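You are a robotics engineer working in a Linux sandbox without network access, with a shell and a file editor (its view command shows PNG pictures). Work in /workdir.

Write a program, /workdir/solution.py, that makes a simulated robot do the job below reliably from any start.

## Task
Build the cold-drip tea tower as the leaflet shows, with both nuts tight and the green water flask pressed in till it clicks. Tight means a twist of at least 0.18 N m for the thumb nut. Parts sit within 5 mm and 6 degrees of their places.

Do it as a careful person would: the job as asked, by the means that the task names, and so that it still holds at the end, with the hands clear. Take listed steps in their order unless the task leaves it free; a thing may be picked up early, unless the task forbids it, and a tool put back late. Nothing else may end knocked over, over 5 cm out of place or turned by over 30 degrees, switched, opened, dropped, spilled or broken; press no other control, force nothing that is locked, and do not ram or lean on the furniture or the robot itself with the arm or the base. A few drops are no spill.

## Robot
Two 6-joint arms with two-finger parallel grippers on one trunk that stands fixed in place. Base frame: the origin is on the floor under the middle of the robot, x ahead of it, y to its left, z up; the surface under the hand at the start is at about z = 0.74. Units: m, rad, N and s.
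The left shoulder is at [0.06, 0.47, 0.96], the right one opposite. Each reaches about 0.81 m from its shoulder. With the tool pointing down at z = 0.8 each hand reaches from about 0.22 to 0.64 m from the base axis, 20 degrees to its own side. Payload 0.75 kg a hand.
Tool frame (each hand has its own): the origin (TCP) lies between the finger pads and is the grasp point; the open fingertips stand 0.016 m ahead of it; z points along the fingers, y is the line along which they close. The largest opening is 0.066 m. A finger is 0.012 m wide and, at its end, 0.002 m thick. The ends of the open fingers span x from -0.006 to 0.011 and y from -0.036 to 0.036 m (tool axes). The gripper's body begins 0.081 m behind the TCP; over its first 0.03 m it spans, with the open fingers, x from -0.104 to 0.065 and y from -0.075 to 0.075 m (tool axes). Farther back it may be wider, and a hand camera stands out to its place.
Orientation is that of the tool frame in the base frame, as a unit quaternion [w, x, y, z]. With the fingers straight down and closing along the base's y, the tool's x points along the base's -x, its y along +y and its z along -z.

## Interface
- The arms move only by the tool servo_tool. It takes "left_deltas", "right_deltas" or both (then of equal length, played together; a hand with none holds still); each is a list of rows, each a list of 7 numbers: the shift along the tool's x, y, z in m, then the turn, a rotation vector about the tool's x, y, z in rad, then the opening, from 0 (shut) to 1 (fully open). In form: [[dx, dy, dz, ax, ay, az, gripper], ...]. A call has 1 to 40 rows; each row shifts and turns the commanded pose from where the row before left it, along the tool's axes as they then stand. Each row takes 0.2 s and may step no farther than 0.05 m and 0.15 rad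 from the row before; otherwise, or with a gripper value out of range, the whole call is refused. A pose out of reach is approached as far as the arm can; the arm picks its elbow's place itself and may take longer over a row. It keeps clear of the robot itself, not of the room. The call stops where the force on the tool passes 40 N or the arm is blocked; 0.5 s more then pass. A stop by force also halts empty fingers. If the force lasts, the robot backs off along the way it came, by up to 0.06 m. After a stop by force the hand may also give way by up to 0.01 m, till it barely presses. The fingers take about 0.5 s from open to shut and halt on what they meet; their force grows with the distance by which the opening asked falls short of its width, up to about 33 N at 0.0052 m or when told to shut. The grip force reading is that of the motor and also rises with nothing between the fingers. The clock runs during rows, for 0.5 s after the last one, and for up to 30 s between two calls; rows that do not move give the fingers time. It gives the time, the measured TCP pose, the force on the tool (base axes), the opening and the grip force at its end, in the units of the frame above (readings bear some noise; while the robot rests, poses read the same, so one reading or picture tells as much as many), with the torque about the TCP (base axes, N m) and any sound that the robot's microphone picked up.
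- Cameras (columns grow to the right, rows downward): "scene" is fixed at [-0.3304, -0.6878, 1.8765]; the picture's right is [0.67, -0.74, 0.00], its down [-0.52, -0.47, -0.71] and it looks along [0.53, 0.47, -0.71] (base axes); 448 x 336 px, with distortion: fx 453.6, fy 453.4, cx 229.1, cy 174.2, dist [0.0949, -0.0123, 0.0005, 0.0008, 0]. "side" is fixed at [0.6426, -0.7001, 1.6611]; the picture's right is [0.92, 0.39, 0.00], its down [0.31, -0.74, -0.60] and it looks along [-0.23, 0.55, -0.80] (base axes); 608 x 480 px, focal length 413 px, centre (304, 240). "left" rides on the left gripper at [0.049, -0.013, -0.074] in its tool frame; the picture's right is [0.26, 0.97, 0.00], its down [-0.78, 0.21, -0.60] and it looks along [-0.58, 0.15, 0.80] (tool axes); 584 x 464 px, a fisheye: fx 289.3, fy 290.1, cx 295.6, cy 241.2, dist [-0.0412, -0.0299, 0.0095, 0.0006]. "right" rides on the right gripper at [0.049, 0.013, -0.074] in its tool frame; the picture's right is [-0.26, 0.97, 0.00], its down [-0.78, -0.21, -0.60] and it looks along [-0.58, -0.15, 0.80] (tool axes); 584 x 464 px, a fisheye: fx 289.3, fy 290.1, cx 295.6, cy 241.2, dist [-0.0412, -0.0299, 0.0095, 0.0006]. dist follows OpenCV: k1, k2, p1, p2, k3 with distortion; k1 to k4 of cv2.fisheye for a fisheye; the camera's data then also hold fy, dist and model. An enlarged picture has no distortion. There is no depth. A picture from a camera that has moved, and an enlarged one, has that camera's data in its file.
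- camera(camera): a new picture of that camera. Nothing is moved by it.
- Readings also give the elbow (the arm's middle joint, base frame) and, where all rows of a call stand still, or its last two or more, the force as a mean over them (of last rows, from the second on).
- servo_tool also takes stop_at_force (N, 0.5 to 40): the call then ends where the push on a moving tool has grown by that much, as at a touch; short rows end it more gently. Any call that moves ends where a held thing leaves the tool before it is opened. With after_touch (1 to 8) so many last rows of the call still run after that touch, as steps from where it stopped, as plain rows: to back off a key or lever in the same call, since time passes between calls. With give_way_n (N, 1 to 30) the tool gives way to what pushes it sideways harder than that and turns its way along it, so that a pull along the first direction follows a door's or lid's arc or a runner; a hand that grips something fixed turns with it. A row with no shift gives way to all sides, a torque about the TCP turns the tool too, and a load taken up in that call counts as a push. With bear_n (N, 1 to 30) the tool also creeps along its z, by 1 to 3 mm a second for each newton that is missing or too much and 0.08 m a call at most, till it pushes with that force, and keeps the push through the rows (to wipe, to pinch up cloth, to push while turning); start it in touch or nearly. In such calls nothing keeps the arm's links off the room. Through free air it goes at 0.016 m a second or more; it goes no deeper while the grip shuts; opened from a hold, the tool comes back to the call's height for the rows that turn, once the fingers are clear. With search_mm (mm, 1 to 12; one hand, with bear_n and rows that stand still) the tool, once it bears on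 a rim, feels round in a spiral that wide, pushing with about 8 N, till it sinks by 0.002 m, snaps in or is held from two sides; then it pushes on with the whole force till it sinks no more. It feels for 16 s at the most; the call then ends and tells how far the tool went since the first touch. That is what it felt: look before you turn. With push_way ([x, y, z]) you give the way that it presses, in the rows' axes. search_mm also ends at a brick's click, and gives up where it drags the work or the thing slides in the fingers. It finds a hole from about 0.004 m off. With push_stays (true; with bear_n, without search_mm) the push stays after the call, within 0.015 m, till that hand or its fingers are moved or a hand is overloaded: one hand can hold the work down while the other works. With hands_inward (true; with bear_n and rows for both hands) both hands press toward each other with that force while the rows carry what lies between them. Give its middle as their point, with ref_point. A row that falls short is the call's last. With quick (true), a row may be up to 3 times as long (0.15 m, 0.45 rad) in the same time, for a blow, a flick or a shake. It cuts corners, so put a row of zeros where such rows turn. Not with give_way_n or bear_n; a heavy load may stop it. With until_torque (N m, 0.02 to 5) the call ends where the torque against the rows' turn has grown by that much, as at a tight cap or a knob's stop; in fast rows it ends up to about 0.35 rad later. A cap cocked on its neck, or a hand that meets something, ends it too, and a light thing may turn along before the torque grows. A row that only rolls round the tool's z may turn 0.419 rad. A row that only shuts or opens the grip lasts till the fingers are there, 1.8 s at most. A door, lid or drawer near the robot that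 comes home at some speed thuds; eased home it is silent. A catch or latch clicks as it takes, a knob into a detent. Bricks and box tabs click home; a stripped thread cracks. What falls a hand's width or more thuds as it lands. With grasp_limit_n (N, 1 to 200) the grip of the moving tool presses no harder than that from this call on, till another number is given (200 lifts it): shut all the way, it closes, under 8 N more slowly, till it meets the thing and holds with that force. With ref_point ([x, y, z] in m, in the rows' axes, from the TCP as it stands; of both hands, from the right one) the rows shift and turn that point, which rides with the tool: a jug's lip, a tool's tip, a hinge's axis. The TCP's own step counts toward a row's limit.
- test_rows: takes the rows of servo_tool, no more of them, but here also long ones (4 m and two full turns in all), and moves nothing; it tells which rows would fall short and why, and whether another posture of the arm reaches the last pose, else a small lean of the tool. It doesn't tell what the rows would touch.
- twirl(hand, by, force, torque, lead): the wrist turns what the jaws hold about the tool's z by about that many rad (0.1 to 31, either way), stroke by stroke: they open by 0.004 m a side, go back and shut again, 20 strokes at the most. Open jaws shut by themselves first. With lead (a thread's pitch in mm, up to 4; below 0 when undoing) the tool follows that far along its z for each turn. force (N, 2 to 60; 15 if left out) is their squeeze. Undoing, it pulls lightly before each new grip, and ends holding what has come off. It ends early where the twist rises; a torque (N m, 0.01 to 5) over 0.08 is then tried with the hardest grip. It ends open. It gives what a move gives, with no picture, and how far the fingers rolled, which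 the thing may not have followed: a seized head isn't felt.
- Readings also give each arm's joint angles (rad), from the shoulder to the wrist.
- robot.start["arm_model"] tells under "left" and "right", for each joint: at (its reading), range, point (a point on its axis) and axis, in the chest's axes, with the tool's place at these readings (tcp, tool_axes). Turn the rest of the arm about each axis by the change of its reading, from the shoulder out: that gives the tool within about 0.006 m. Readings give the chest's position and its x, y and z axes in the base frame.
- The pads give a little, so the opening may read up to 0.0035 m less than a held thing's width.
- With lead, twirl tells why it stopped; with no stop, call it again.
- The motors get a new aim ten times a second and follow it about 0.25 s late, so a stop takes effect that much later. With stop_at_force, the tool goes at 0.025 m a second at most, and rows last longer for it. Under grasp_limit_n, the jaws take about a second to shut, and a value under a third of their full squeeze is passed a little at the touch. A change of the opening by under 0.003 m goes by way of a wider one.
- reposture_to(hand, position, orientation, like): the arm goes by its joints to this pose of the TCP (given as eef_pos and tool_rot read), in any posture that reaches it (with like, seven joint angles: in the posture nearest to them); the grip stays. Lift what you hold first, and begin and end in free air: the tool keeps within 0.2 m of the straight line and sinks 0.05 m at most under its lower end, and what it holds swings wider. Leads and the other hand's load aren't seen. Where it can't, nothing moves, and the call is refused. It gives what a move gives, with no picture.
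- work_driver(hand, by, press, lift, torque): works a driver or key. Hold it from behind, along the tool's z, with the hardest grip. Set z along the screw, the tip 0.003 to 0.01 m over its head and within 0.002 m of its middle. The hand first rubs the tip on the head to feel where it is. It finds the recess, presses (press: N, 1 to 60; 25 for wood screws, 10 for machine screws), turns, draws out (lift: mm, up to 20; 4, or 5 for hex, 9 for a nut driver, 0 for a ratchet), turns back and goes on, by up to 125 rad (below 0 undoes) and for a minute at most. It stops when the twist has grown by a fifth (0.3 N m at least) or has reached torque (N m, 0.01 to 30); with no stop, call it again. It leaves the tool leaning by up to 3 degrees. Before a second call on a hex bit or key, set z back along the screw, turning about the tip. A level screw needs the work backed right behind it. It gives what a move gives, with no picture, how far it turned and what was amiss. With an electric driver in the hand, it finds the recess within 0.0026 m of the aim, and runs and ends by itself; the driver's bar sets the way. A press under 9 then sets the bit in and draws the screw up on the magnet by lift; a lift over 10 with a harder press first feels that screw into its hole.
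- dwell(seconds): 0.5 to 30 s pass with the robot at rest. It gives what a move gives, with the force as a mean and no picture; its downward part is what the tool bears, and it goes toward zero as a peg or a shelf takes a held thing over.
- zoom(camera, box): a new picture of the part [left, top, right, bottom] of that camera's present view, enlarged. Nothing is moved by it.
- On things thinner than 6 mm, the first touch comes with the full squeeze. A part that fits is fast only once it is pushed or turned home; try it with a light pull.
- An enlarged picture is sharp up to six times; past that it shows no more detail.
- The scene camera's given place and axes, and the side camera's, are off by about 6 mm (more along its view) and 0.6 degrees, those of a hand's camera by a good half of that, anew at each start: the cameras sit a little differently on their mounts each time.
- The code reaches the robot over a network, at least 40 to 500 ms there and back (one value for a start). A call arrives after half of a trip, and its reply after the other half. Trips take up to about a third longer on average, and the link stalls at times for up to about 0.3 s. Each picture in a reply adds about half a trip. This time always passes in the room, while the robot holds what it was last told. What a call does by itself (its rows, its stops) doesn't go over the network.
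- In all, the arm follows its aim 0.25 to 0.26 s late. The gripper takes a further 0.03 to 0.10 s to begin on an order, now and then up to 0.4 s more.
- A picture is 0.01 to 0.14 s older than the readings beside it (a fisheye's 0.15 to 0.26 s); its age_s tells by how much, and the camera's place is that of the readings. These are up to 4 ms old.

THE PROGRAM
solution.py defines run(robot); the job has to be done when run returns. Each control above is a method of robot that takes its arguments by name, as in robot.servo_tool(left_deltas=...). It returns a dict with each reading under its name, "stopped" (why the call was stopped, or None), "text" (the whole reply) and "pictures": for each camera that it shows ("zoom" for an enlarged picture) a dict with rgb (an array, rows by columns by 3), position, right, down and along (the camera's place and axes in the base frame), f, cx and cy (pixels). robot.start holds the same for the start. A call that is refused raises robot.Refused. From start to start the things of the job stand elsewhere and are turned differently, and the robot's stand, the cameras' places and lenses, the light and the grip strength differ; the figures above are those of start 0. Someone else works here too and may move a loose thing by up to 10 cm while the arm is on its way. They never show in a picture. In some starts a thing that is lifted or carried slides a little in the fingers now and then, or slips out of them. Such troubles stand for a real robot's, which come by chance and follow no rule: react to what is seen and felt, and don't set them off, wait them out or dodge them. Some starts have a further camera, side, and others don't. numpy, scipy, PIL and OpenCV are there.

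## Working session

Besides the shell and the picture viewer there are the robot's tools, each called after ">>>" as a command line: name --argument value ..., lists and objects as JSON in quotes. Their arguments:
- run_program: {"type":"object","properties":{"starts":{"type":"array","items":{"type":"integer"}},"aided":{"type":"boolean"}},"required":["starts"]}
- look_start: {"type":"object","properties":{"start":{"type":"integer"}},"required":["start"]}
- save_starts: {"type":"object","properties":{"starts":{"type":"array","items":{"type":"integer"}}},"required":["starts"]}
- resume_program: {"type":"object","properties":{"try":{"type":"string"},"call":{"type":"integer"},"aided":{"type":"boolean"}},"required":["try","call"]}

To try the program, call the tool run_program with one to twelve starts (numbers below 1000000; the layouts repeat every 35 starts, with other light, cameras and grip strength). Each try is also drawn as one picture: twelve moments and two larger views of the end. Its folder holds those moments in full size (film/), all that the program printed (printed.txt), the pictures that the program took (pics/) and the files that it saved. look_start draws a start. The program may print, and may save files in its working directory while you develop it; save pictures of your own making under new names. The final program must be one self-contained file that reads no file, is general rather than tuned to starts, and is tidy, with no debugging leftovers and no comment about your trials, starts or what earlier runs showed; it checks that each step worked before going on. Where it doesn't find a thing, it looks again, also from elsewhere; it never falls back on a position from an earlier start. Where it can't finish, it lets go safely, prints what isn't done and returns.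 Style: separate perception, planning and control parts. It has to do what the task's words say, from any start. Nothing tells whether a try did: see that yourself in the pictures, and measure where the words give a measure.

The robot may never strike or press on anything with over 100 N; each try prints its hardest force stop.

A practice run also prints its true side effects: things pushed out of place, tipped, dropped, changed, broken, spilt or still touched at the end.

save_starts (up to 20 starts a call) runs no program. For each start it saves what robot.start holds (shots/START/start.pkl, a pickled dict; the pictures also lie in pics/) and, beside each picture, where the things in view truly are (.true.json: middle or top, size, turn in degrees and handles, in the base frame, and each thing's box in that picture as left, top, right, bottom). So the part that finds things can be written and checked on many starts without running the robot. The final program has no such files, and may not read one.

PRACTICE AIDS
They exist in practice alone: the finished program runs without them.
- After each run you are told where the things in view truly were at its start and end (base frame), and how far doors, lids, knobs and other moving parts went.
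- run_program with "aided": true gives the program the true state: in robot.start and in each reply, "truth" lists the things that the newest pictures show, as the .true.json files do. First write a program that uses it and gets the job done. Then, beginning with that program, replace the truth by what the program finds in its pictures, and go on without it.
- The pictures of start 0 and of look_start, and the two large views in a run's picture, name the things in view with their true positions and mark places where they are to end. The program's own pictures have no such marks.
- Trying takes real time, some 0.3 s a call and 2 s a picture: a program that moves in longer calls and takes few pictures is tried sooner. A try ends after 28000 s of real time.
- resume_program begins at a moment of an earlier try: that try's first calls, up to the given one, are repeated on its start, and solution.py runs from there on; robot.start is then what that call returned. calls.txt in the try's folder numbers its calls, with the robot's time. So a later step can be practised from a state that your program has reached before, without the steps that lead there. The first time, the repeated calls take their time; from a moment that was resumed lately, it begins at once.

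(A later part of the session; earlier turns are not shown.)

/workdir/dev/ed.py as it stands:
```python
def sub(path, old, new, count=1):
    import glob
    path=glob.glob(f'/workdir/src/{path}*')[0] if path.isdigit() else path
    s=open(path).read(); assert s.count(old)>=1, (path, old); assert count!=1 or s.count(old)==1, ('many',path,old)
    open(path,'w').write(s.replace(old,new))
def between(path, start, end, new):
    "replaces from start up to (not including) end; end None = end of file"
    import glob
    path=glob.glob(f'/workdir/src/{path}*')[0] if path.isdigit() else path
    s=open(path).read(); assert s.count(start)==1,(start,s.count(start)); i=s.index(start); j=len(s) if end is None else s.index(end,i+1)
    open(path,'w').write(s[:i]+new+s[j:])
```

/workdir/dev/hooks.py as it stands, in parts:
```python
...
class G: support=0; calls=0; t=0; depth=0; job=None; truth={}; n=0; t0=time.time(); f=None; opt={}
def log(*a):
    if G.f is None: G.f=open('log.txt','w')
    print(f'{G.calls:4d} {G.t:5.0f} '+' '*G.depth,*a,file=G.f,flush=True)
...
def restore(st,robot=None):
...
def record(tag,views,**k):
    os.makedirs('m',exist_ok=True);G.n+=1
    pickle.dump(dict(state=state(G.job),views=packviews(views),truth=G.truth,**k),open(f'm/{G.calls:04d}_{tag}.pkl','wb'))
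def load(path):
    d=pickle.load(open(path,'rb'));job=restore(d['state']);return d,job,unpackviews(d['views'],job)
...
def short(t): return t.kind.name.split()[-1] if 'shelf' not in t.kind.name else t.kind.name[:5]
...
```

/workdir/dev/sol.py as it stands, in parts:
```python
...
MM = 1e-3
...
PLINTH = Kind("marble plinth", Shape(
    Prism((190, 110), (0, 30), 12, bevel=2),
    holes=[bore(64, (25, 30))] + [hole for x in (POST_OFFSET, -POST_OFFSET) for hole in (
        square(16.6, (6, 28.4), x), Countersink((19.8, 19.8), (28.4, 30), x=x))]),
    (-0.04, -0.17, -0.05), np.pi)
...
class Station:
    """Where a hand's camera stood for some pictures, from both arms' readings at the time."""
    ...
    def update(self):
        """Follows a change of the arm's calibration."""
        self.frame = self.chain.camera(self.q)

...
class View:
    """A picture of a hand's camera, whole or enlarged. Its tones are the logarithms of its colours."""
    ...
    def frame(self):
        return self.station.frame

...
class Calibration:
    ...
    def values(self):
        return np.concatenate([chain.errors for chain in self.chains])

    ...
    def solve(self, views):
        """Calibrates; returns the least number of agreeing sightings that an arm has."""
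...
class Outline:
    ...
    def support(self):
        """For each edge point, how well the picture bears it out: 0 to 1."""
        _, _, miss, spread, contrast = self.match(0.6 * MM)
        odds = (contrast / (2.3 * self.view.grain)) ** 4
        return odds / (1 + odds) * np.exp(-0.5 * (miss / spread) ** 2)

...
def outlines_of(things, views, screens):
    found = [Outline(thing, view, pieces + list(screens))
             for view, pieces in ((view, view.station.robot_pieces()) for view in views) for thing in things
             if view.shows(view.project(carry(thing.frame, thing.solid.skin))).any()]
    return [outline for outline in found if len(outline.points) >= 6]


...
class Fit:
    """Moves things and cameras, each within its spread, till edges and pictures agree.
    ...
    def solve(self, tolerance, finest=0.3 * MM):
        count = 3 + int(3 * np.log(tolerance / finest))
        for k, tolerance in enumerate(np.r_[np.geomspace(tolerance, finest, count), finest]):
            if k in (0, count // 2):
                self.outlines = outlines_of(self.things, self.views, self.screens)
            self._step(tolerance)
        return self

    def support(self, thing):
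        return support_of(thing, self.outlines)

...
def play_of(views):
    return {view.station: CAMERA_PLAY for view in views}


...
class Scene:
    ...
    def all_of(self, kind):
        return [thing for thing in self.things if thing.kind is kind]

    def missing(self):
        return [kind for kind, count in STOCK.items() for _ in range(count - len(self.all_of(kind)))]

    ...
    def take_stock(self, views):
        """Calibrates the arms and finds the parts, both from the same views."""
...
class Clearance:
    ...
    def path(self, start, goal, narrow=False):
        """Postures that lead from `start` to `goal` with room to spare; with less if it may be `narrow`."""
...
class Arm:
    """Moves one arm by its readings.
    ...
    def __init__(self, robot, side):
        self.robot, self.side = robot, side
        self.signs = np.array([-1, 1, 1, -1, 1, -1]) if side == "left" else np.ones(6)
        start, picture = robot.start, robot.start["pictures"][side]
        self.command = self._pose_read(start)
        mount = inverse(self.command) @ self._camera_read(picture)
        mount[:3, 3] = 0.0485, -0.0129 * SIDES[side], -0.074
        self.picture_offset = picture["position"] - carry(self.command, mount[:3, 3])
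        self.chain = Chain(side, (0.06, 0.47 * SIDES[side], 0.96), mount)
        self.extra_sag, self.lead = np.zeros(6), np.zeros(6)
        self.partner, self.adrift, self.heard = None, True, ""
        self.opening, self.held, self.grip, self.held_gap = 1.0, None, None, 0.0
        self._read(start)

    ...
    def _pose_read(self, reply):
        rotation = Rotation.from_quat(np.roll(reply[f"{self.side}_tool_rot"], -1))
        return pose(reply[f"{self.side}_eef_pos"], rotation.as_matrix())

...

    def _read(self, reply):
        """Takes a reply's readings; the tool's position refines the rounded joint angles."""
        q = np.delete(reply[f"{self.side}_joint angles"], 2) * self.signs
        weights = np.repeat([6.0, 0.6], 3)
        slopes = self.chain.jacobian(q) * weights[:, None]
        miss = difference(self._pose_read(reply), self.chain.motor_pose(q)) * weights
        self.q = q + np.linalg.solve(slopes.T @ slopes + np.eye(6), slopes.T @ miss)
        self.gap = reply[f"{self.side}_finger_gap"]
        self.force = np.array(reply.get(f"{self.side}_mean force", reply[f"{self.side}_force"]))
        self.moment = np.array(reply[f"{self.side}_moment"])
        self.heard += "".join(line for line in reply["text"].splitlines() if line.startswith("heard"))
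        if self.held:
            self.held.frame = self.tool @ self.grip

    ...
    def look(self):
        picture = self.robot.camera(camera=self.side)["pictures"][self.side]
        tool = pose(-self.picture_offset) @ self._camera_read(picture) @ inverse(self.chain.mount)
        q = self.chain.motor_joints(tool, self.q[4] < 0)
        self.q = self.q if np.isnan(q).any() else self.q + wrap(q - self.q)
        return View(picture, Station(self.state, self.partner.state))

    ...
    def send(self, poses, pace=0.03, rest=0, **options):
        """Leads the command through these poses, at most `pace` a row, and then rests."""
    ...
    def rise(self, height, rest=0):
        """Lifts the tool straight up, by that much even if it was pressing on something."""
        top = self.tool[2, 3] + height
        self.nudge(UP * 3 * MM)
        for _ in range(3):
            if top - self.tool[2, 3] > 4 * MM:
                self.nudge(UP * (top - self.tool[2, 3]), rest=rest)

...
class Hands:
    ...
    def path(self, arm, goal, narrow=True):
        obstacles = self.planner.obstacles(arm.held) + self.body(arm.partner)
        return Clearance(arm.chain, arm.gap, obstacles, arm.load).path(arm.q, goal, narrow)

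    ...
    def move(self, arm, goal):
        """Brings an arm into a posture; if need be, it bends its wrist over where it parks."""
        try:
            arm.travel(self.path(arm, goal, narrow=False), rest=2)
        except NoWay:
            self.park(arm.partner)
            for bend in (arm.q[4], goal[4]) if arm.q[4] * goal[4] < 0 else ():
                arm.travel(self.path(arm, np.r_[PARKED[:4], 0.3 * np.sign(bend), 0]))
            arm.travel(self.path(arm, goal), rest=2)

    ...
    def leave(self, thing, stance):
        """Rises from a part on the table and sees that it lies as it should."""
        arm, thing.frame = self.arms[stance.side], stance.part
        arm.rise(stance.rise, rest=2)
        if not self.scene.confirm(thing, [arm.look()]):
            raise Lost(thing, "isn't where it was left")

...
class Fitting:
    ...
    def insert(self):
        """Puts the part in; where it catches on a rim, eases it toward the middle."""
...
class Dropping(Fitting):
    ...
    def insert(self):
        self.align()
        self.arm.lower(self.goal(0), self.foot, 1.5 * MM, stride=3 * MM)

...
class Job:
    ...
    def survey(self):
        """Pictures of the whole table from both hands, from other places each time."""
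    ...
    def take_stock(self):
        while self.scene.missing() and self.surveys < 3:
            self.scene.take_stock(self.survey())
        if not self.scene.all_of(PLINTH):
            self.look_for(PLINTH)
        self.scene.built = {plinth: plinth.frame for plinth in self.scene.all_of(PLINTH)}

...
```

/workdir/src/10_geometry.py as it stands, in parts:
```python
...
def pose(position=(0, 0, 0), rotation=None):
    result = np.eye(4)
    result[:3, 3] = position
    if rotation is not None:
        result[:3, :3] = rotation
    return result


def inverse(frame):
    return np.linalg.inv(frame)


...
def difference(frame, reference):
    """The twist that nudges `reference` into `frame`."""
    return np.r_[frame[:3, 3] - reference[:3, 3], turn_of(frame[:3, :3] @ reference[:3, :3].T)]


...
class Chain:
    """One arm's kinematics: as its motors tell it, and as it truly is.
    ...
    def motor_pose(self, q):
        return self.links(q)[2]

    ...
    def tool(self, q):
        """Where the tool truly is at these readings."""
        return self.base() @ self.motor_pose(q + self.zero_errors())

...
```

```bash
cd /workdir; cat > /tmp/t.py <<'E'
from hooks import *
import glob,re
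np.set_printoptions(precision=2)
class R: pass
for p in sorted(glob.glob('shots/*/start.pkl'),key=lambda p:int(p.split('/')[1]))[-24:]:
    r=R();r.start=pickle.load(open(p,'rb'));r.start.setdefault('text','');o=[]
    for side in ('left','right'):
        a=Arm(r,side);q=np.delete(r.start[f"{side}_joint angles"], 2) * a.signs
        o+=[a.picture_offset*1e3,'fk',difference(a._pose_read(r.start),a.chain.motor_pose(q))[:3]*1e3,'|']
    print(p.split('/')[1],*o)
E
./q /tmp/t.py
```

```text
0 [-0.84  0.75 -0.2 ] fk [0.21 0.52 0.16] | [ 0.21 -1.    0.51] fk [-0.24 -0.02  0.15] |
1 [-1.19  1.14 -0.31] fk [0.28 0.4  0.11] | [-1.14 -0.69 -0.13] fk [ 0.26 -0.04 -0.36] |
2 [ 0.66  1.19 -0.48] fk [0.2  0.39 0.09] | [-1.59 -0.84  0.95] fk [ 0.11  0.21 -0.04] |
3 [ 0.68  1.04 -0.46] fk [ 0.25 -0.13  0.11] | [-1.57 -0.4   0.92] fk [-0.04 -0.2  -0.4 ] |
4 [-0.97  1.04 -0.05] fk [-0.25 -0.18  0.54] | [ 0.31 -1.44  0.89] fk [ 0.31 -0.17  0.62] |
5 [-1.22  0.54 -0.06] fk [-0.12  0.02 -0.1 ] | [-0.12 -1.25  0.74] fk [ 0.1   0.06 -0.02] |
6 [-1.57  0.59  0.07] fk [ 0.5  -0.02 -0.19] | [ 1.23 -1.35  0.89] fk [-0.19  0.12 -0.  ] |
7 [-0.57  1.29 -0.23] fk [ 0.11 -0.35 -0.12] | [ 0.06 -1.1   0.62] fk [0.36 0.15 0.21] |
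8 [ 1.51  0.14 -1.25] fk [-0.   -0.29 -0.39] | [-0.69  0.71  0.52] fk [ 0.3  -0.09  0.13] |
9 [ 1.38 -0.21 -0.03] fk [-0.36 -0.01  0.69] | [-1.07  0.8   0.72] fk [-0.43  0.36 -0.28] |
10 [-1.24 -0.01 -0.18] fk [ 0.36  0.39 -0.27] | [ 0.96 -0.69  0.42] fk [-0.2   0.02  0.02] |
11 [-0.09  1.19 -0.28] fk [-0.11 -0.13 -0.04] | [-0.82 -1.14  0.44] fk [ 0.41 -0.48  0.27] |
12 [-0.19  1.44 -0.15] fk [-0.41 -0.01  0.12] | [-0.37 -1.2   0.72] fk [0.12 0.25 0.57] |
13 [ 0.68  0.9  -0.18] fk [0.29 0.04 0.09] | [-1.07 -0.2   0.32] fk [-0.18  0.04  0.39] |
14 [-0.89  1.19 -0.18] fk [0.17 0.12 0.79] | [-0.32 -1.24  0.84] fk [-0.18 -0.18 -0.01] |
15 [-0.59 -1.31  0.07] fk [-0.42 -0.02  0.03] | [1.26 0.9  0.72] fk [-0.12  0.39 -0.27] |
16 [ 0.86  0.29 -0.08] fk [ 0.09  0.3  -0.15] | [-0.82  0.2   0.82] fk [ 0.08  0.03 -0.22] |
17 [ 1.06 -0.06  0.04] fk [ 0.34 -0.12  0.45] | [-0.72  1.    0.62] fk [ 0.32 -0.15  0.29] |
18 [ 1.03 -0.8   0.02] fk [-0.05  0.18  0.25] | [-0.69  1.31  0.72] fk [ 0.47 -0.07  0.2 ] |
19 [ 0.93  0.79 -0.13] fk [ 0.23 -0.04  0.  ] | [-1.52  0.06  0.74] fk [-0.07 -0.08  0.25] |
191 [-1.19 -0.86 -0.15] fk [0.25 0.25 0.25] | [1.43 0.2  1.02] fk [ 0.04 -0.03 -0.28] |
192 [ 0.93 -0.86 -1.55] fk [-0.22 -0.28  0.04] | [0.36 1.11 0.62] fk [ 0.26 -0.1   0.13] |
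```

```bash
cd /workdir; cat > /tmp/t.py <<'E'
from hooks import *
import glob,re
for r in ('032_start192','031_start159','031_start152','031_start150'):
  rows={}
  for p in sorted(glob.glob(f'runs/{r}/m/*tower*')):
    st=pickle.load(open(p,'rb'))['state'];job=restore(st)
    for a in job.hands.arms.values():
        if a.held:
            T=a.held.frame@inverse(a.grip);M=a.chain.mount;d=difference(a.tool@M,T@M)[:3]+a.picture_offset
            rows.setdefault((a.side[0],short(a.held),tuple(np.round(a.q[3:]).astype(int).tolist())),[]).append(np.r_[d,d@a.tool[:3,:3],difference(a.tool@M,T@M)[3:]]*1e3)
  print(r,[a.picture_offset*1e3 for a in job.hands.arms.values()])
  for k,v in sorted(rows.items()): v=np.array(v);print('  ',k,len(v),'base',v.mean(0)[:3],'tool',v.mean(0)[3:6],'rot',v.mean(0)[6:],'sd',v.std(0)[:3].max().round(1))
E
./q /tmp/t.py
```

```text
032_start192 [array([ 0.9, -0.9, -1.6]), array([0.4, 1.1, 0.6])]
   ('l', 'post', (-2, 1, 2)) 11 base [ 0.3 -2.7  0.4] tool [-0.8  0.3  2.6] rot [-1.2  0.4 -0. ] sd 0.2
   ('l', 'post', (-1, -1, 1)) 19 base [ 1.3 -1.   0.8] tool [-0.7 -1.   1.4] rot [-0.1 -0.8 -0.2] sd 0.2
031_start159 [array([-1. ,  0.9, -1.2]), array([-1.3, -1.1,  0.6])]
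   ('l', 'chamber', (2, 1, -2)) 5 base [ 1.   0.6 -1.9] tool [1.8 0.9 1.1] rot [-2.2 -1.8  2.4] sd 0.2
   ('l', 'post', (-2, 1, 2)) 4 base [-0.1  0.3 -1.8] tool [ 1.8 -0.   0. ] rot [-3.4 -0.5  2.1] sd 0.1
   ('l', 'sieve', (1, 1, -2)) 2 base [ 1.3  0.6 -2. ] tool [1.8 1.  1.3] rot [-1.5 -2.4  2.2] sd 0.1
   ('l', 'sieve', (2, 1, -2)) 1 base [ 1.   0.6 -1.8] tool [1.7 0.9 1.1] rot [-2.6 -1.7  1.5] sd 0.0
   ('r', 'ball', (0, 1, 0)) 2 base [-1.1 -1.1  0.8] tool [ 0.9 -0.6 -1.4] rot [-1.4 -0.1  0.6] sd 0.1
   ('r', 'carafe', (-1, 1, -1)) 5 base [-1.1 -0.9  0.8] tool [ 0.2  1.  -1.2] rot [-1.  -1.1  0.1] sd 0.1
   ('r', 'funnel', (-1, 1, 2)) 3 base [-1.3 -0.8  0.8] tool [ 0.1 -0.9 -1.4] rot [-0.7 -0.4  0.2] sd 0.2
   ('r', 'nut', (0, 1, 0)) 3 base [-1.2 -0.9  0.9] tool [ 0.9 -0.1 -1.5] rot [-1.5 -0.1  0.6] sd 0.1
   ('r', 'post', (2, 1, 1)) 5 base [-1.3 -0.8  0.5] tool [ 0.4 -1.3 -0.8] rot [-1.7 -0.2  0.6] sd 0.8
   ('r', 'round', (1, 1, -1)) 3 base [-1.2 -0.9  0.8] tool [ 0.2  1.2 -1.1] rot [-2.5 -0.1  0.7] sd 0.1
   ('r', 'spreader', (-1, 1, -2)) 3 base [-1.  -0.9  0.8] tool [-0.1  1.1 -1.1] rot [-1.8 -0.9  0.1] sd 0.2
   ('r', 'squar', (1, 1, -2)) 1 base [-1.2 -0.9  0.7] tool [ 0.1  1.2 -1.1] rot [-2.2  0.1  1.8] sd 0.0
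   ('r', 'squar', (1, 1, -1)) 2 base [-1.  -0.8  0.7] tool [-0.   1.  -1.1] rot [-2.   0.9  0.7] sd 0.2
031_start152 [array([0.7, 0.9, 0.1]), array([-0.9, -0.2,  0.6])]
   ('l', 'carafe', (1, 1, 1)) 4 base [0.9 0.9 0. ] tool [ 0.4 -1.   0.6] rot [-1.4  3.2  0.7] sd 0.2
   ('l', 'chamber', (1, 1, 2)) 3 base [ 0.9  0.9 -0.1] tool [ 0.3 -1.   0.7] rot [-1.7  3.3  0.9] sd 0.2
   ('l', 'funnel', (1, 1, -1)) 3 base [ 0.6  0.9 -0.2] tool [-0.2  0.9  0.5] rot [-2.2  0.7 -0.4] sd 0.1
   ('l', 'nut', (0, 1, 0)) 3 base [ 0.6  0.9 -0.2] tool [ 0.3  1.1 -0. ] rot [-2.1  2.2 -0.2] sd 0.2
   ('l', 'post', (-2, 1, 2)) 1 base [ 0.6  1.  -0.1] tool [ 0.5  0.6 -0.9] rot [-1.9  4.4 -1.7] sd 0.0
   ('l', 'post', (-1, 1, 2)) 3 base [ 0.5  1.  -0.2] tool [ 0.5  0.5 -0.8] rot [-1.7  3.3 -1.3] sd 0.2
   ('l', 'post', (1, -1, -1)) 4 base [ 0.7  0.9 -0.1] tool [ 0.1  0.7 -0.9] rot [-1.7  3.2 -1.9] sd 0.2
   ('l', 'sieve', (1, 1, 2)) 4 base [ 0.7  1.  -0.1] tool [ 0.3 -1.   0.6] rot [-1.1  3.4  0.5] sd 0.2
   ('r', 'ball', (-1, 1, 1)) 2 base [-1.2 -0.4  0.5] tool [ 0.6 -0.  -1.3] rot [ 0.5 -1.4  0.4] sd 0.2
   ('r', 'dripper', (-1, 1, -2)) 4 base [-1.  -0.3  0.8] tool [-0.   0.3 -1.3] rot [-1.5  5.2 -0.8] sd 0.1
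   ('r', 'flask', (0, 1, 0)) 2 base [-1.1 -0.4  0.4] tool [ 0.4  0.2 -1.2] rot [ 0.4 -1.  -0.1] sd 0.2
   ('r', 'flask', (0, 1, 1)) 1 base [-1.4 -0.5  0.7] tool [ 0.3  0.3 -1.6] rot [ 0.4 -1.5  0.1] sd 0.0
   ('r', 'lid', (0, 1, 0)) 3 base [-1.1 -0.4  0.6] tool [ 0.2  0.5 -1.1] rot [ 1.7 -0.6 -0.3] sd 0.2
   ('r', 'nut', (0, 1, 0)) 3 base [-1.2 -0.5  0.5] tool [ 0.9  0.4 -0.9] rot [ 1.9 -0.3 -0. ] sd 0.1
   ('r', 'round', (1, 1, -1)) 3 base [-1.1 -0.6  0.6] tool [ 0.1  1.1 -0.9] rot [2.4 2.1 0. ] sd 0.1
   ('r', 'spreader', (-1, 1, -2)) 3 base [-0.9 -0.4  0.6] tool [-0.3  0.4 -1.1] rot [-1.4  4.8 -0.4] sd 0.2
   ('r', 'squar', (1, 1, -2)) 1 base [-0.8 -0.5  0.7] tool [-0.2  0.8 -0.8] rot [3.  1.1 0.3] sd 0.0
   ('r', 'squar', (1, 1, -1)) 2 base [-1.1 -0.3  0.7] tool [-0.3  1.1 -0.7] rot [ 2.9  1.7 -0. ] sd 0.1
031_start150 [array([-0. , -1.3, -0.1]), array([0.6, 0.9, 0.3])]
   ('l', 'carafe', (1, 1, 2)) 3 base [-0.1 -1.1 -0.1] tool [-0.1  1.1  0. ] rot [ 0.5 -2.7  0.6] sd 0.2
   ('l', 'chamber', (1, 1, 2)) 3 base [-0.1 -1.1  0.1] tool [ 0.   1.1 -0.1] rot [ 0.8 -3.2  0.4] sd 0.2
   ('l', 'dripper', (0, 1, 0)) 3 base [-0.1 -1.  -0.3] tool [-0.2 -0.8  0.7] rot [ 0.6 -2.5 -0.2] sd 0.1
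   ('l', 'funnel', (1, 1, -1)) 3 base [-0.3 -1.1 -0.2] tool [ 0.3 -1.1 -0.1] rot [ 0.2 -1.7 -0.5] sd 0.1
   ('l', 'nut', (-1, 1, -2)) 2 base [-0.2 -1.1 -0.2] tool [0.6 0.6 0.7] rot [-0.5 -3.6  0.8] sd 0.1
   ('l', 'nut', (0, 1, -2)) 1 base [-0.1 -1.2 -0. ] tool [0.9 0.5 0.7] rot [-1.5 -3.9  0.9] sd 0.0
   ('l', 'post', (-2, 1, 2)) 6 base [-0.2 -1.1 -0.1] tool [-0.  -0.2  1.2] rot [ 0.3 -3.7  0.3] sd 0.1
   ('l', 'post', (-1, -1, 1)) 5 base [-0.1 -1.  -0.3] tool [ 0.3 -1.  -0.1] rot [ 0.7 -1.6  0.5] sd 0.2
   ('l', 'sieve', (1, 1, 2)) 3 base [-0.1 -1.2 -0.2] tool [-0.   1.2  0.3] rot [ 0.7 -3.2  0.8] sd 0.2
   ('r', 'ball', (-1, 1, 1)) 2 base [0.8 0.7 0.4] tool [-0.9  0.5  0.5] rot [-0.1 -0.3  0.5] sd 0.1
   ('r', 'flask', (-1, 1, 1)) 1 base [0.8 0.8 0.5] tool [-1.   0.3  0.7] rot [ 0.1 -0.3  0.9] sd 0.0
   ('r', 'flask', (0, 1, 0)) 1 base [0.6 0.8 0.4] tool [-0.8  0.3  0.6] rot [0.2 0.2 1.3] sd 0.0
   ('r', 'flask', (0, 1, 1)) 1 base [0.8 0.8 0.4] tool [-0.9  0.3  0.7] rot [-1.1 -0.4  1.3] sd 0.0
   ('r', 'lid', (0, 1, 0)) 3 base [0.7 0.9 0.4] tool [-0.9  0.1  0.8] rot [-0.5  0.3  0.8] sd 0.1
   ('r', 'nut', (0, 1, 0)) 3 base [0.8 0.8 0.6] tool [-1.3  0.1  0.2] rot [-0.3 -0.3  0.4] sd 0.2
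   ('r', 'round', (1, 1, -1)) 3 base [0.9 0.9 0.6] tool [-1.  -0.9  0.3] rot [-1.8 -1.   0.1] sd 0.3
   ('r', 'spreader', (-1, 1, 1)) 3 base [0.7 0.8 0.5] tool [-1.   0.5  0.4] rot [-0.1 -0.3  1.2] sd 0.1
   ('r', 'squar', (1, 1, -2)) 1 base [0.7 0.8 0.4] tool [-0.8 -0.7  0.3] rot [-3.  -1.1  1.5] sd 0.0
   ('r', 'squar', (1, 1, -1)) 2 base [0.7 0.6 0.6] tool [-0.9 -0.7  0.1] rot [-2.4 -0.3  0.9] sd 0.2
```

```bash
cd /workdir; cat > dev/qlook.py <<'E'
from hooks import *
def body(job):
    old=Arm.look;rows=[]
    def look(a):
        q0=a.q;v=old(a);q1=a.q;keys=list(G.last);a.send([],rest=1);rows.append((q0,q1,a.q));log('creep',(a.q-q0)*1e3,'look',(q1-q0)*1e3,keys if len(rows)==1 else '');return v
    Arm.look=look;V=job.survey();record('stock',V,rows=rows)
E
printf "import sys; sys.path.insert(0,'/workdir/dev')\nimport hooks, qlook\ndef run(robot): hooks.run(robot,body=qlook.body)\n" > solution.py; ./p -c "import hooks"; sed -n '/^class Station/,/^class View/p;/^class Calibration/,$p' src/30_camera.py
```

```text
class Station:
    """Where a hand's camera stood for some pictures, from both arms' readings at the time."""

    def __init__(self, own, other):
        self.chain, self.q, self.gap = own
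        self.other = other
        self.update()

    def update(self):
        """Follows a change of the arm's calibration."""
        self.frame = self.chain.camera(self.q)

    @property
    def middle(self):
        return self.frame[:3, 3]

    def robot_pieces(self):
        """The solids of the robot that may be in the way."""
        return arm_pieces(self.chain, self.q, self.gap)[:4] + arm_pieces(*self.other)


class View:
class Calibration:
    """Finds both arms' errors from what their cameras see of the still room."""

    def __init__(self, chains):
        self.chains = list(chains)
        self.width = len(Chain.ERROR_SPREAD)
        self.mean = np.zeros(self.width * len(self.chains))
        self.information = np.diag(np.tile(Chain.ERROR_SPREAD ** -2, len(self.chains)))

    def values(self):
        return np.concatenate([chain.errors for chain in self.chains])

    def shift(self, step, views):
        for chain, part in zip(self.chains, step.reshape(-1, self.width)):
            chain.errors = chain.errors + part
        for view in views:
            view.station.update()

    def jacobian(self, station):
        """Twist of a camera for a change of each error of both arms."""
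        result = np.zeros((6, len(self.mean)))
        first = self.chains.index(station.chain) * self.width
        result[:, first:first + self.width] = station.chain.camera_jacobian(station.q)
        return result

    def solve(self, views):
        """Calibrates; returns the least number of agreeing sightings that an arm has."""
        found = [self._features(view) for view in views]
        owner = np.concatenate([np.full(len(at), i) for i, (at, _) in enumerate(found)])
        rays = np.vstack([view.bearings(at) for view, (at, _) in zip(views, found)])
        pairs = self._matches([descriptors for _, descriptors in found])
        pairs = self._fit_pairs(views, owner, rays, pairs)
        seen = owner[self._fit_tracks(views, owner, rays, pairs)]
        return min(sum(views[i].station.chain is chain for i in seen) for chain in self.chains)

    @staticmethod
    def _features(view):
        grey = (np.sqrt(cv2.cvtColor(view.rgb, cv2.COLOR_RGB2GRAY) / 255) * 255).astype(np.uint8)
        sift = cv2.SIFT_create(1200, 3, 0.012, 10, 1.3, enable_precise_upscale=True)
        keys, descriptors = sift.detectAndCompute(grey, view.free_pixels(16))
        if len(keys) < 2:
            return np.zeros((2, 2)), np.zeros((2, 128), np.float32)
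        descriptors = np.sqrt(descriptors / (descriptors.sum(1, keepdims=True) + 1e-6))
        return np.array([key.pt for key in keys]), descriptors

    @staticmethod
    def _matches(descriptors):
        first = np.cumsum([0] + [len(d) for d in descriptors])
        pairs = []
        for i, j in itertools.combinations(range(len(descriptors)), 2):
            alike = descriptors[i] @ descriptors[j].T
            rows, best = np.arange(len(alike)), alike.argmax(1)
            top = alike[rows, best]
            mutual = alike.max(0)[best] == top
            alike[rows, best] = 0
            good = mutual & (1 - top < 0.6 * (1 - alike.max(1)))
            if good.sum() >= 15:
                pairs.append(np.c_[first[i] + rows[good], first[j] + best[good]])
        return np.vstack(pairs) if pairs else np.zeros((0, 2), int)

    def _state(self, views):
        poses = np.array([view.frame for view in views])
        return poses[:, :3, 3], poses[:, :3, :3], np.array([self.jacobian(v.station) for v in views])

    def _fit_pairs(self, views, owner, rays, pairs):
        """Makes the two rays of each match meet; returns the matches for which they do."""
        i, j = owner[pairs.T]
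        for tolerance in np.geomspace(0.1, 0.002, 22):
            places, axes, slopes = self._state(views)
            a, b = np.einsum("nij,nj->ni", axes[owner], rays)[pairs.T]
            line = places[j] - places[i]
            across_a, across_b, normal = np.cross(line, a), np.cross(line, b), np.cross(a, b)
            norm = np.hypot(length(across_a), length(across_b)) + 1e-3
            miss = (line * normal).sum(1) / norm
            by_line = normal - (miss / norm)[:, None] * (np.cross(a, across_a) + np.cross(b, across_b))
            rows = (np.einsum("nk,nkp->np", np.c_[-by_line, np.cross(across_b, a)], slopes[i])
                    + np.einsum("nk,nkp->np", np.c_[by_line, np.cross(b, across_a)], slopes[j]))
            rows /= norm[:, None]
            weighted = rows.T / (tolerance ** 2 + miss ** 2) / 4
            pull = weighted @ miss + self.information @ (self.values() - self.mean)
            self.shift(-np.linalg.solve(weighted @ rows + self.information, pull), views)
        return pairs[np.abs(miss) < 0.004]

    def _fit_tracks(self, views, owner, rays, pairs):
        """Bundle adjustment; returns the features that agree with the result."""
        graph = sparse.coo_matrix((np.ones(len(pairs)), pairs.T), (len(rays),) * 2)
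        label = connected_components(graph, directed=False)[1]
        used = np.flatnonzero(np.bincount(label)[label] >= 3)
        if len(used) < 30:
            return used
        track = np.unique(label[used], return_inverse=True)[1]
        gather = sparse.csr_matrix((np.ones(len(used)), (track, np.arange(len(used)))))
        owner, rays = owner[used], rays[used]

        def by_track(terms):
            return (gather @ terms.reshape(len(used), -1)).reshape(-1, *terms.shape[1:])

        places, axes, _ = self._state(views)
        ray = np.einsum("nij,nj->ni", axes[owner], rays)
        across = np.eye(3) * 1.000001 - ray[:, :, None] * ray[:, None]
        points = np.linalg.solve(by_track(across), by_track(across @ places[owner, :, None]))[..., 0]
        for tolerance in np.r_[np.geomspace(0.006, 0.0015, 8), [0.0015] * 4]:
            places, axes, slopes = self._state(views)
            sight = points[track] - places[owner]
            way = unit(sight)
            miss = way - np.einsum("nij,nj->ni", axes[owner], rays)
            weight = (length(sight) > 0.08) / (0.003 * (1 + (length(miss) / tolerance) ** 2 / 2))
            by_point = (np.eye(3) - way[:, :, None] * way[:, None]) / length(sight)[:, None, None]
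            by_camera = np.concatenate([-by_point, np.cross(np.eye(3), way[:, None])], 2)
            by_error = weight[:, None, None] * by_camera @ slopes[owner]
            by_point, weighted = weight[:, None, None] * by_point, weight[:, None] * miss
            spread = np.linalg.inv(by_track(by_point @ by_point) + np.eye(3))
            coupling = by_track(by_point @ by_error)
            point_pull = by_track(by_point @ weighted[..., None])
            flat, reduced = by_error.reshape(-1, len(self.mean)), spread @ coupling
            information = (self.information + flat.T @ flat
                           - np.einsum("nip,niq->pq", coupling, reduced))
            pull = (self.information @ (self.values() - self.mean) + flat.T @ weighted.ravel()
                    - np.einsum("nip,ni->p", reduced, point_pull[..., 0]))
            step = -np.linalg.solve(information, pull)
            points -= (spread @ point_pull)[..., 0] + reduced @ step
            self.shift(step, views)
        self.mean, self.information = self.values(), information
        agree = length(miss) < 0.004
        self.landmarks = points[by_track(agree * 1.0) >= 4]
        return used[agree]
```

>>> run_program --starts '[192,159,152]' --aided true

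```text
start 192: the program ran to its end; ended at 101 s after 76 calls; force stops 0; side effects: none; picture: runs/034_start192/film.png
truly, at the start (base frame, m): tower post middle [0.488, 0.151, 0.751], turned -93.0 degrees; tower post middle [0.516, 0.2, 0.751], turned -91.0 degrees; square-holed shelf middle [0.539, -0.155, 0.746], turned 0.0 degrees; round-holed shelf middle [0.618, -0.259, 0.746], turned -11.0 degrees; glass carafe middle [0.641, 0.271, 0.782], turned -30.0 degrees; china funnel middle [0.62, 0.372, 0.75], turned 150.0 degrees; leaf chamber middle [0.449, 0.468, 0.777], turned 70.0 degrees; tall sieve middle [0.387, 0.306, 0.769], turned -153.0 degrees; rolled tea ball middle [0.361, -0.321, 0.754], turned 127.0 degrees; drip spreader middle [0.553, -0.468, 0.748], turned 159.0 degrees; brass dripper middle [0.404, 0.029, 0.76], turned 89.0 degrees; walnut lid middle [0.44, -0.245, 0.753], turned 119.0 degrees; thumb nut middle [0.304, -0.225, 0.753], turned 109.0 degrees; thumb nut middle [0.309, 0.222, 0.753], turned -159.0 degrees; green water flask middle [0.665, -0.07, 0.784], turned 66.0 degrees; tiny dish middle [0.36, -0.075, 0.746], turned -90.0 degrees
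truly, at the end (base frame, m): tower post middle [0.488, 0.151, 0.751], turned -93.0 degrees; tower post middle [0.516, 0.2, 0.751], turned -91.0 degrees; square-holed shelf middle [0.539, -0.155, 0.746], turned 0.0 degrees; round-holed shelf middle [0.618, -0.259, 0.746], turned -11.0 degrees; glass carafe middle [0.641, 0.271, 0.782], turned -30.0 degrees; china funnel middle [0.62, 0.372, 0.75], turned 150.0 degrees; leaf chamber middle [0.449, 0.468, 0.777], turned 70.0 degrees; tall sieve middle [0.387, 0.306, 0.769], turned -153.0 degrees; drip spreader middle [0.553, -0.468, 0.748], turned 159.0 degrees; brass dripper middle [0.404, 0.029, 0.76], turned 89.0 degrees; walnut lid middle [0.44, -0.245, 0.753], turned 119.0 degrees; thumb nut middle [0.304, -0.225, 0.753], turned 109.0 degrees; thumb nut middle [0.309, 0.222, 0.753], turned -159.0 degrees; green water flask middle [0.665, -0.07, 0.784], turned 66.0 degrees

start 159: the program ran to its end; ended at 107 s after 76 calls; force stops 0; side effects: none; picture: runs/034_start159/film.png
truly, at the start (base frame, m): tower post middle [0.492, 0.048, 0.751], turned -95.0 degrees; tower post middle [0.495, 0.1, 0.751], turned -90.0 degrees; square-holed shelf middle [0.496, -0.276, 0.746], turned -2.0 degrees; round-holed shelf middle [0.709, -0.387, 0.746], turned 36.0 degrees; glass carafe middle [0.59, 0.208, 0.782], turned -110.0 degrees; china funnel middle [0.337, 0.334, 0.75], turned 45.0 degrees; leaf chamber middle [0.491, 0.248, 0.777], turned -163.0 degrees; tall sieve middle [0.436, 0.166, 0.769], turned -166.0 degrees; rolled tea ball middle [0.375, -0.014, 0.754], turned -118.0 degrees; drip spreader middle [0.317, -0.246, 0.748], turned 179.0 degrees; brass dripper middle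 [0.46, -0.465, 0.76], turned 78.0 degrees; walnut lid middle [0.56, -0.42, 0.753], turned -103.0 degrees; thumb nut middle [0.34, 0.151, 0.753], turned -172.0 degrees; thumb nut middle [0.371, -0.11, 0.753], turned -53.0 degrees; green water flask middle [0.707, -0.525, 0.784], turned 10.0 degrees; tiny dish middle [0.36, -0.175, 0.746], turned -90.0 degrees
truly, at the end (base frame, m): tower post middle [0.492, 0.048, 0.751], turned -95.0 degrees; tower post middle [0.495, 0.1, 0.751], turned -90.0 degrees; square-holed shelf middle [0.496, -0.276, 0.746], turned -2.0 degrees; round-holed shelf middle [0.709, -0.387, 0.746], turned 36.0 degrees; glass carafe middle [0.59, 0.208, 0.782], turned -110.0 degrees; china funnel middle [0.337, 0.334, 0.75], turned 45.0 degrees; leaf chamber middle [0.491, 0.248, 0.777], turned -163.0 degrees; tall sieve middle [0.436, 0.166, 0.769], turned -166.0 degrees; rolled tea ball middle [0.375, -0.014, 0.754], turned -118.0 degrees; drip spreader middle [0.317, -0.246, 0.748], turned 179.0 degrees; brass dripper middle [0.46, -0.465, 0.76], turned 78.0 degrees; walnut lid middle [0.56, -0.42, 0.753], turned -103.0 degrees; thumb nut middle [0.34, 0.151, 0.753], turned -172.0 degrees; thumb nut middle [0.371, -0.11, 0.753], turned -53.0 degrees; green water flask middle [0.707, -0.525, 0.784], turned 10.0 degrees; tiny dish middle [0.36, -0.175, 0.746], turned -90.0 degrees

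start 152: the program ran to its end; ended at 103 s after 76 calls; force stops 0; side effects: none; picture: runs/034_start152/film.png
truly, at the start (base frame, m): tower post middle [0.441, 0.09, 0.751], turned -92.0 degrees; tower post middle [0.442, 0.152, 0.751], turned -92.0 degrees; square-holed shelf middle [0.441, -0.219, 0.746], turned -8.0 degrees; round-holed shelf middle [0.666, -0.319, 0.746], turned -2.0 degrees; glass carafe middle [0.575, 0.23, 0.782], turned 151.0 degrees; china funnel middle [0.524, 0.36, 0.75], turned -11.0 degrees; leaf chamber middle [0.314, 0.234, 0.777], turned -116.0 degrees; tall sieve middle [0.35, 0.368, 0.769], turned -74.0 degrees; rolled tea ball middle [0.608, -0.119, 0.754], turned 166.0 degrees; drip spreader middle [0.287, -0.245, 0.748], turned -104.0 degrees; brass dripper middle [0.383, -0.429, 0.76], turned 11.0 degrees; walnut lid middle [0.519, -0.446, 0.753], turned 31.0 degrees; thumb nut middle [0.38, 0.026, 0.753], turned 85.0 degrees; thumb nut middle [0.305, 0.019, 0.753], turned -164.0 degrees; green water flask middle [0.66, -0.428, 0.784], turned -151.0 degrees; tiny dish middle [0.31, -0.125, 0.746], turned -90.0 degrees
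truly, at the end (base frame, m): tower post middle [0.441, 0.09, 0.751], turned -92.0 degrees; tower post middle [0.442, 0.152, 0.751], turned -92.0 degrees; square-holed shelf middle [0.441, -0.219, 0.746], turned -8.0 degrees; round-holed shelf middle [0.666, -0.319, 0.746], turned -2.0 degrees; glass carafe middle [0.575, 0.23, 0.782], turned 151.0 degrees; china funnel middle [0.524, 0.36, 0.75], turned -11.0 degrees; leaf chamber middle [0.314, 0.234, 0.777], turned -116.0 degrees; tall sieve middle [0.35, 0.368, 0.769], turned -74.0 degrees; rolled tea ball middle [0.608, -0.119, 0.754], turned 166.0 degrees; drip spreader middle [0.287, -0.245, 0.748], turned -104.0 degrees; brass dripper middle [0.383, -0.429, 0.76], turned 11.0 degrees; walnut lid middle [0.519, -0.446, 0.753], turned 31.0 degrees; thumb nut middle [0.38, 0.026, 0.753], turned 85.0 degrees; thumb nut middle [0.305, 0.019, 0.753], turned -164.0 degrees; green water flask middle [0.66, -0.428, 0.784], turned -151.0 degrees
```

```bash
cd /workdir; grep creep runs/034_start192/log.txt | head -1 | cut -c1-400; cat > /tmp/t.py <<'E'
from hooks import *
import glob,multiprocessing as mp
def go(a):
    r,k=a
    d,job,V=load(glob.glob(f'runs/034_start{r}/m/*stock*')[0]);rows=np.array(d['rows']);sc=job.scene
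    for v,row in zip(V,rows): v.station.q=row[k];v.station.update()
    sc.take_stock(V)
    f=Fit(sc.things,V,sc.things,{}) ;O=outlines_of(sc.things,V,sc.things);sup=np.concatenate([o.support() for o in O]).mean()
    before=[v.station.frame for v in V];Fit(sc.things,V,sc.things,play_of(V)).solve(1*MM);D=np.array([difference(v.station.frame,b) for v,b in zip(V,before)])*1e3
    return f"{r} {['read','look','later'][k]} creep rms {np.sqrt(((rows[:,2]-rows[:,0])**2).mean(0))*1e3} max {np.abs(rows[:,2]-rows[:,0]).max()*1e3:.1f} support {sup:.3f} landmarks {len(sc.calibration.landmarks)} play {np.sqrt((D[:,:3]**2).mean()):.2f} {np.sqrt((D[:,3:]**2).mean()):.2f} plinth {sc.all_of(PLINTH)[0].middle*1e3} {len(sc.missing())}"
with mp.Pool(2) as p: print(*p.map(go,[(r,k) for r in (192,159,152) for k in (0,1)]),sep='\n')
E
./q /tmp/t.py
```

```text
   6     8  creep [-0.1 -0.2  0.3 -0.   0.2 -0. ] look [-2.  -1.3  1.2 -0.3 -1.5 -1.8] ['stopped', 'text', 'taken', 'truth', 'pictures']multiprocessing.pool.RemoteTraceback: 
"""
Traceback (most recent call last):
  File "/tmp/t.py", line 8, in go
    f=Fit(sc.things,V,sc.things,{}) ;O=outlines_of(sc.things,V,sc.things);sup=np.concatenate([o.support() for o in O]).mean()
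  File "/workdir/dev/sol.py", line 1010, in __init__
    self.prior = np.diag(np.concatenate(list(spreads.values())) ** -2.0)
                         ~~~~~~~~~~~~~~^^^^^^^^^^^^^^^^^^^^^^^^
ValueError: need at least one array to concatenate
"""

The above exception was the direct cause of the following exception:

Traceback (most recent call last):
  File "/tmp/t.py", line 11, in <module>
    with mp.Pool(2) as p: print(*p.map(go,[(r,k) for r in (192,159,152) for k in (0,1)]),sep='\n')
                                 ~~~~~^^^^^^^^^^^^^^^^^^^^^^^^^^^^^^^^^^^^^^^^^^^^^^^^^^
ValueError: need at least one array to concatenate
```

```bash
cd /workdir; sed -i 's/f=Fit(sc.things,V,sc.things,{}) ;//' /tmp/t.py; ./q /tmp/t.py
```

```text
192 read creep rms [0.2 0.5 1.  0.2 0.5 0.2] max 2.1 support 0.693 landmarks 436 play 0.39 0.96 plinth [527.8  -2.5 755. ] 0
192 look creep rms [0.2 0.5 1.  0.2 0.5 0.2] max 2.1 support 0.691 landmarks 438 play 0.44 0.92 plinth [527.5  -2.4 755.1] 0
159 read creep rms [0.5 0.8 1.5 0.9 1.  0.4] max 4.6 support 0.674 landmarks 630 play 0.45 0.78 plinth [533.3 -96.3 754.8] 0
159 look creep rms [0.5 0.8 1.5 0.9 1.  0.4] max 4.6 support 0.674 landmarks 628 play 0.43 0.71 plinth [534.5 -96.6 755. ] 0
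152 read creep rms [0.4 0.5 0.8 0.6 0.6 0.5] max 2.4 support 0.625 landmarks 548 play 0.44 1.07 plinth [481.1 -41.6 754.9] 0
152 look creep rms [0.4 0.5 0.8 0.6 0.6 0.5] max 2.4 support 0.629 landmarks 539 play 0.44 1.02 plinth [480.8 -41.8 754.9] 0
```

```bash
cd /workdir; cat > /tmp/e.py <<'E'
import sys;sys.path.insert(0,'dev')
from ed import *
between('60','        mount = inverse(self.command) @ self._camera_read','        self.chain = Chain(','''        axes = Rotation.from_matrix(np.c_[picture["right"], picture["down"], picture["along"]]).as_matrix()
        mount = pose((0.0485, -0.0129 * SIDES[side], -0.074), self.command[:3, :3].T @ axes)
''')
between('60','    @staticmethod\n    def _camera_read','    def _read(self','')
between('60','        tool = pose(-self.picture_offset)','        return View(picture, Station(','')
sub('65','narrow=False), rest=2)','narrow=False), rest=3)')
sub('65','self.path(arm, goal), rest=2)','self.path(arm, goal), rest=3)')
sub('65','arm.rise(stance.rise, rest=2)','arm.rise(stance.rise, rest=3)')
E
python3 /tmp/e.py; ./p -c "import hooks"; grep -n "inverse(" src/*.py | wc -l
for r in 175 181 119; do ./lg 032_start$r | grep -vE "nudge|travel|repos|lower|gap" | grep -m2 -B2 -A4 SETBACK | cut -c1-180; echo; done
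```

```text
13
 52 81 plan fit post l c0.6 t-10 at [376 160 759] q[-0.7 0.7 1.6 -0.2 1 -0.7] > l c0.7 t80 at [478 -51 863] q[-0.7 1 1.2 1.3 -1 -0.9]
 54 113 confirm post True 0.76 [-0.2 0.2 0.1 0 0.4 -0.2] [397.2 161.8 751.1]
 69 135 SETBACK measure the tower is no longer where it was
 86 155 confirm post True 0.81 [-0.6 1.6 0 -0.1 0.1 -8.7] [397 162.3 751.1]
 96 178 CHECKPOINT STEP post real 243 cpu 37 04:59
 96 178 plan fit post l c0.7 t-20 at [376 161 758] q[-0.7 0.8 1.5 -0.3 1.2 -0.6] > l c1.0 t70 at [479 -112 864] q[-0.8 1.1 0.8 -1.5 0.7 1.7]
 98 184 confirm post True 0.79 [-0 -0.2 0 -0.2 0.3 0.9] [396.9 162.2 751.1]
--
 450 583 measure chamber 0.90 change [-0.8 0.1 -1.4 -2.8 0.3 -0.5] off seat [0.3 -1.2 -6.5 -2.8 0.3 -0] true [480 -51 914] y36.0 t0
 458 608 measure chamber 0.92 change [0.5 -1.4 -7.4 -2.1 1.5 -2.8] off seat [-1.4 -0.6 -21.5 -2.1 1.5 -0] true [480 -51 914] y36.0 t0
 458 608 SETBACK make the leaf chamber doesn't sit right
 460 612 CHECKPOINT STEP leaf chamber real 817 cpu 86 05:09
 460 612 plan fit chamber r c0.2 t30 at [478 -54 944] q[0.7 0.6 1.2 0.4 1 -0.7] > r c0.2 t30 at [478 -53 966] q[0.7 0.5 1.2 0.2 0.9 -0.4]
 463 620 confirm chamber True 0.86 [-1.8 0.1 1 -2.1 10.6 -0] [477.2 -51.7 915.4]
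 465 622 SETBACK make the fingers don't get round the leaf chamber

 326 421 confirm funnel True 0.88 [-0.5 1.4 0 -0.1 -0.1 -0] [616.1 329.7 749.9]
 349 452 confirm funnel False 0.35 [0 0 0 0 0 0] [363.5 -9.9 750]
 349 452 SETBACK make the china funnel isn't where it was left
 362 483 confirm ball True 0.97 [0 -0.9 0 -0 0 0] [450.8 -152 753.5]
 362 483 confirm nut True 0.77 [0.2 -0.5 -0 -0 -0 -0] [436.5 -75.2 752.9]
 362 483 confirm sieve True 0.68 [-0.1 0.4 0 -0.4 -0.2 -0] [383.1 158.9 768.8]
 362 483 confirm dish False 0.42 [0 0 0 0 0 0] [404.4 -218.9 746]
--
 507 656 confirm chamber True 0.96 [-0.3 1.1 -0 -0.2 -0 -0] [510.4 255.1 777.4]
 529 679 confirm chamber False 0.37 [0 0 0 0 0 0] [363.5 -9.9 777.5]
 529 679 SETBACK make the leaf chamber isn't where it was left
 542 711 confirm ball True 0.98 [0.3 0.3 0 -0 0 0] [451.1 -151.7 753.5]
 542 711 confirm nut True 0.75 [-0.3 0.3 -0 -0 -0 -0] [436.3 -74.9 752.9]
 542 711 confirm sieve True 0.70 [-0.2 0 0.1 -0.4 -0.2 -0] [382.9 159 768.9]
 542 711 confirm dish False 0.39 [0 0 0 0 0 0] [404.9 -218.3 746]

 190 296 plan fit carafe l c0.3 t-60 at [644 508 819] q[0.3 0.8 1.5 -1.5 0.8 -1.1] > l c0.7 t-60 at [561 54 844] q[-0.9 1 1.1 1.3 0.8 1.2]
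 192 302 confirm carafe True 0.85 [-0.8 0.3 0 -0.3 -0.2 0] [650 502.1 782.6]
 209 337 SETBACK measure the tower is no longer where it was
 224 364 confirm carafe True 0.86 [2 1.4 0 -0.4 -0.3 -0] [652.8 503.2 782.6]
 236 403 CHECKPOINT STEP glass carafe real 548 cpu 60 05:04
 236 403 plan fit carafe l c0.4 t80 at [644 503 822] q[0 0.8 1.9 -0 -1 -0.1] > l c0.8 t80 at [563 57 847] q[-0.9 0.9 1.4 -1.1 -0.9 0.6]
 240 415 confirm carafe True 0.88 [0.1 0 0 0 0.1 -0] [652.9 503.2 782.6]
--
 474 711 measure chamber 0.93 change [-1.1 0.2 -0.6 -0.5 11.7 0.7] off seat [-0.1 1.4 1.7 5 2.8 -0] true [582 51 915] y152.0 t0
 482 718 measure chamber 0.84 change [-1 1.5 1.8 0.3 -2.1 0.1] off seat [-1.1 0.3 6.8 0.3 -2.1 0] true [581 51 914] y153.0 t0
 489 737 SETBACK measure the tower is no longer where it was
1088 2553 CHECKPOINT END real 3835 cpu 585 05:59
```

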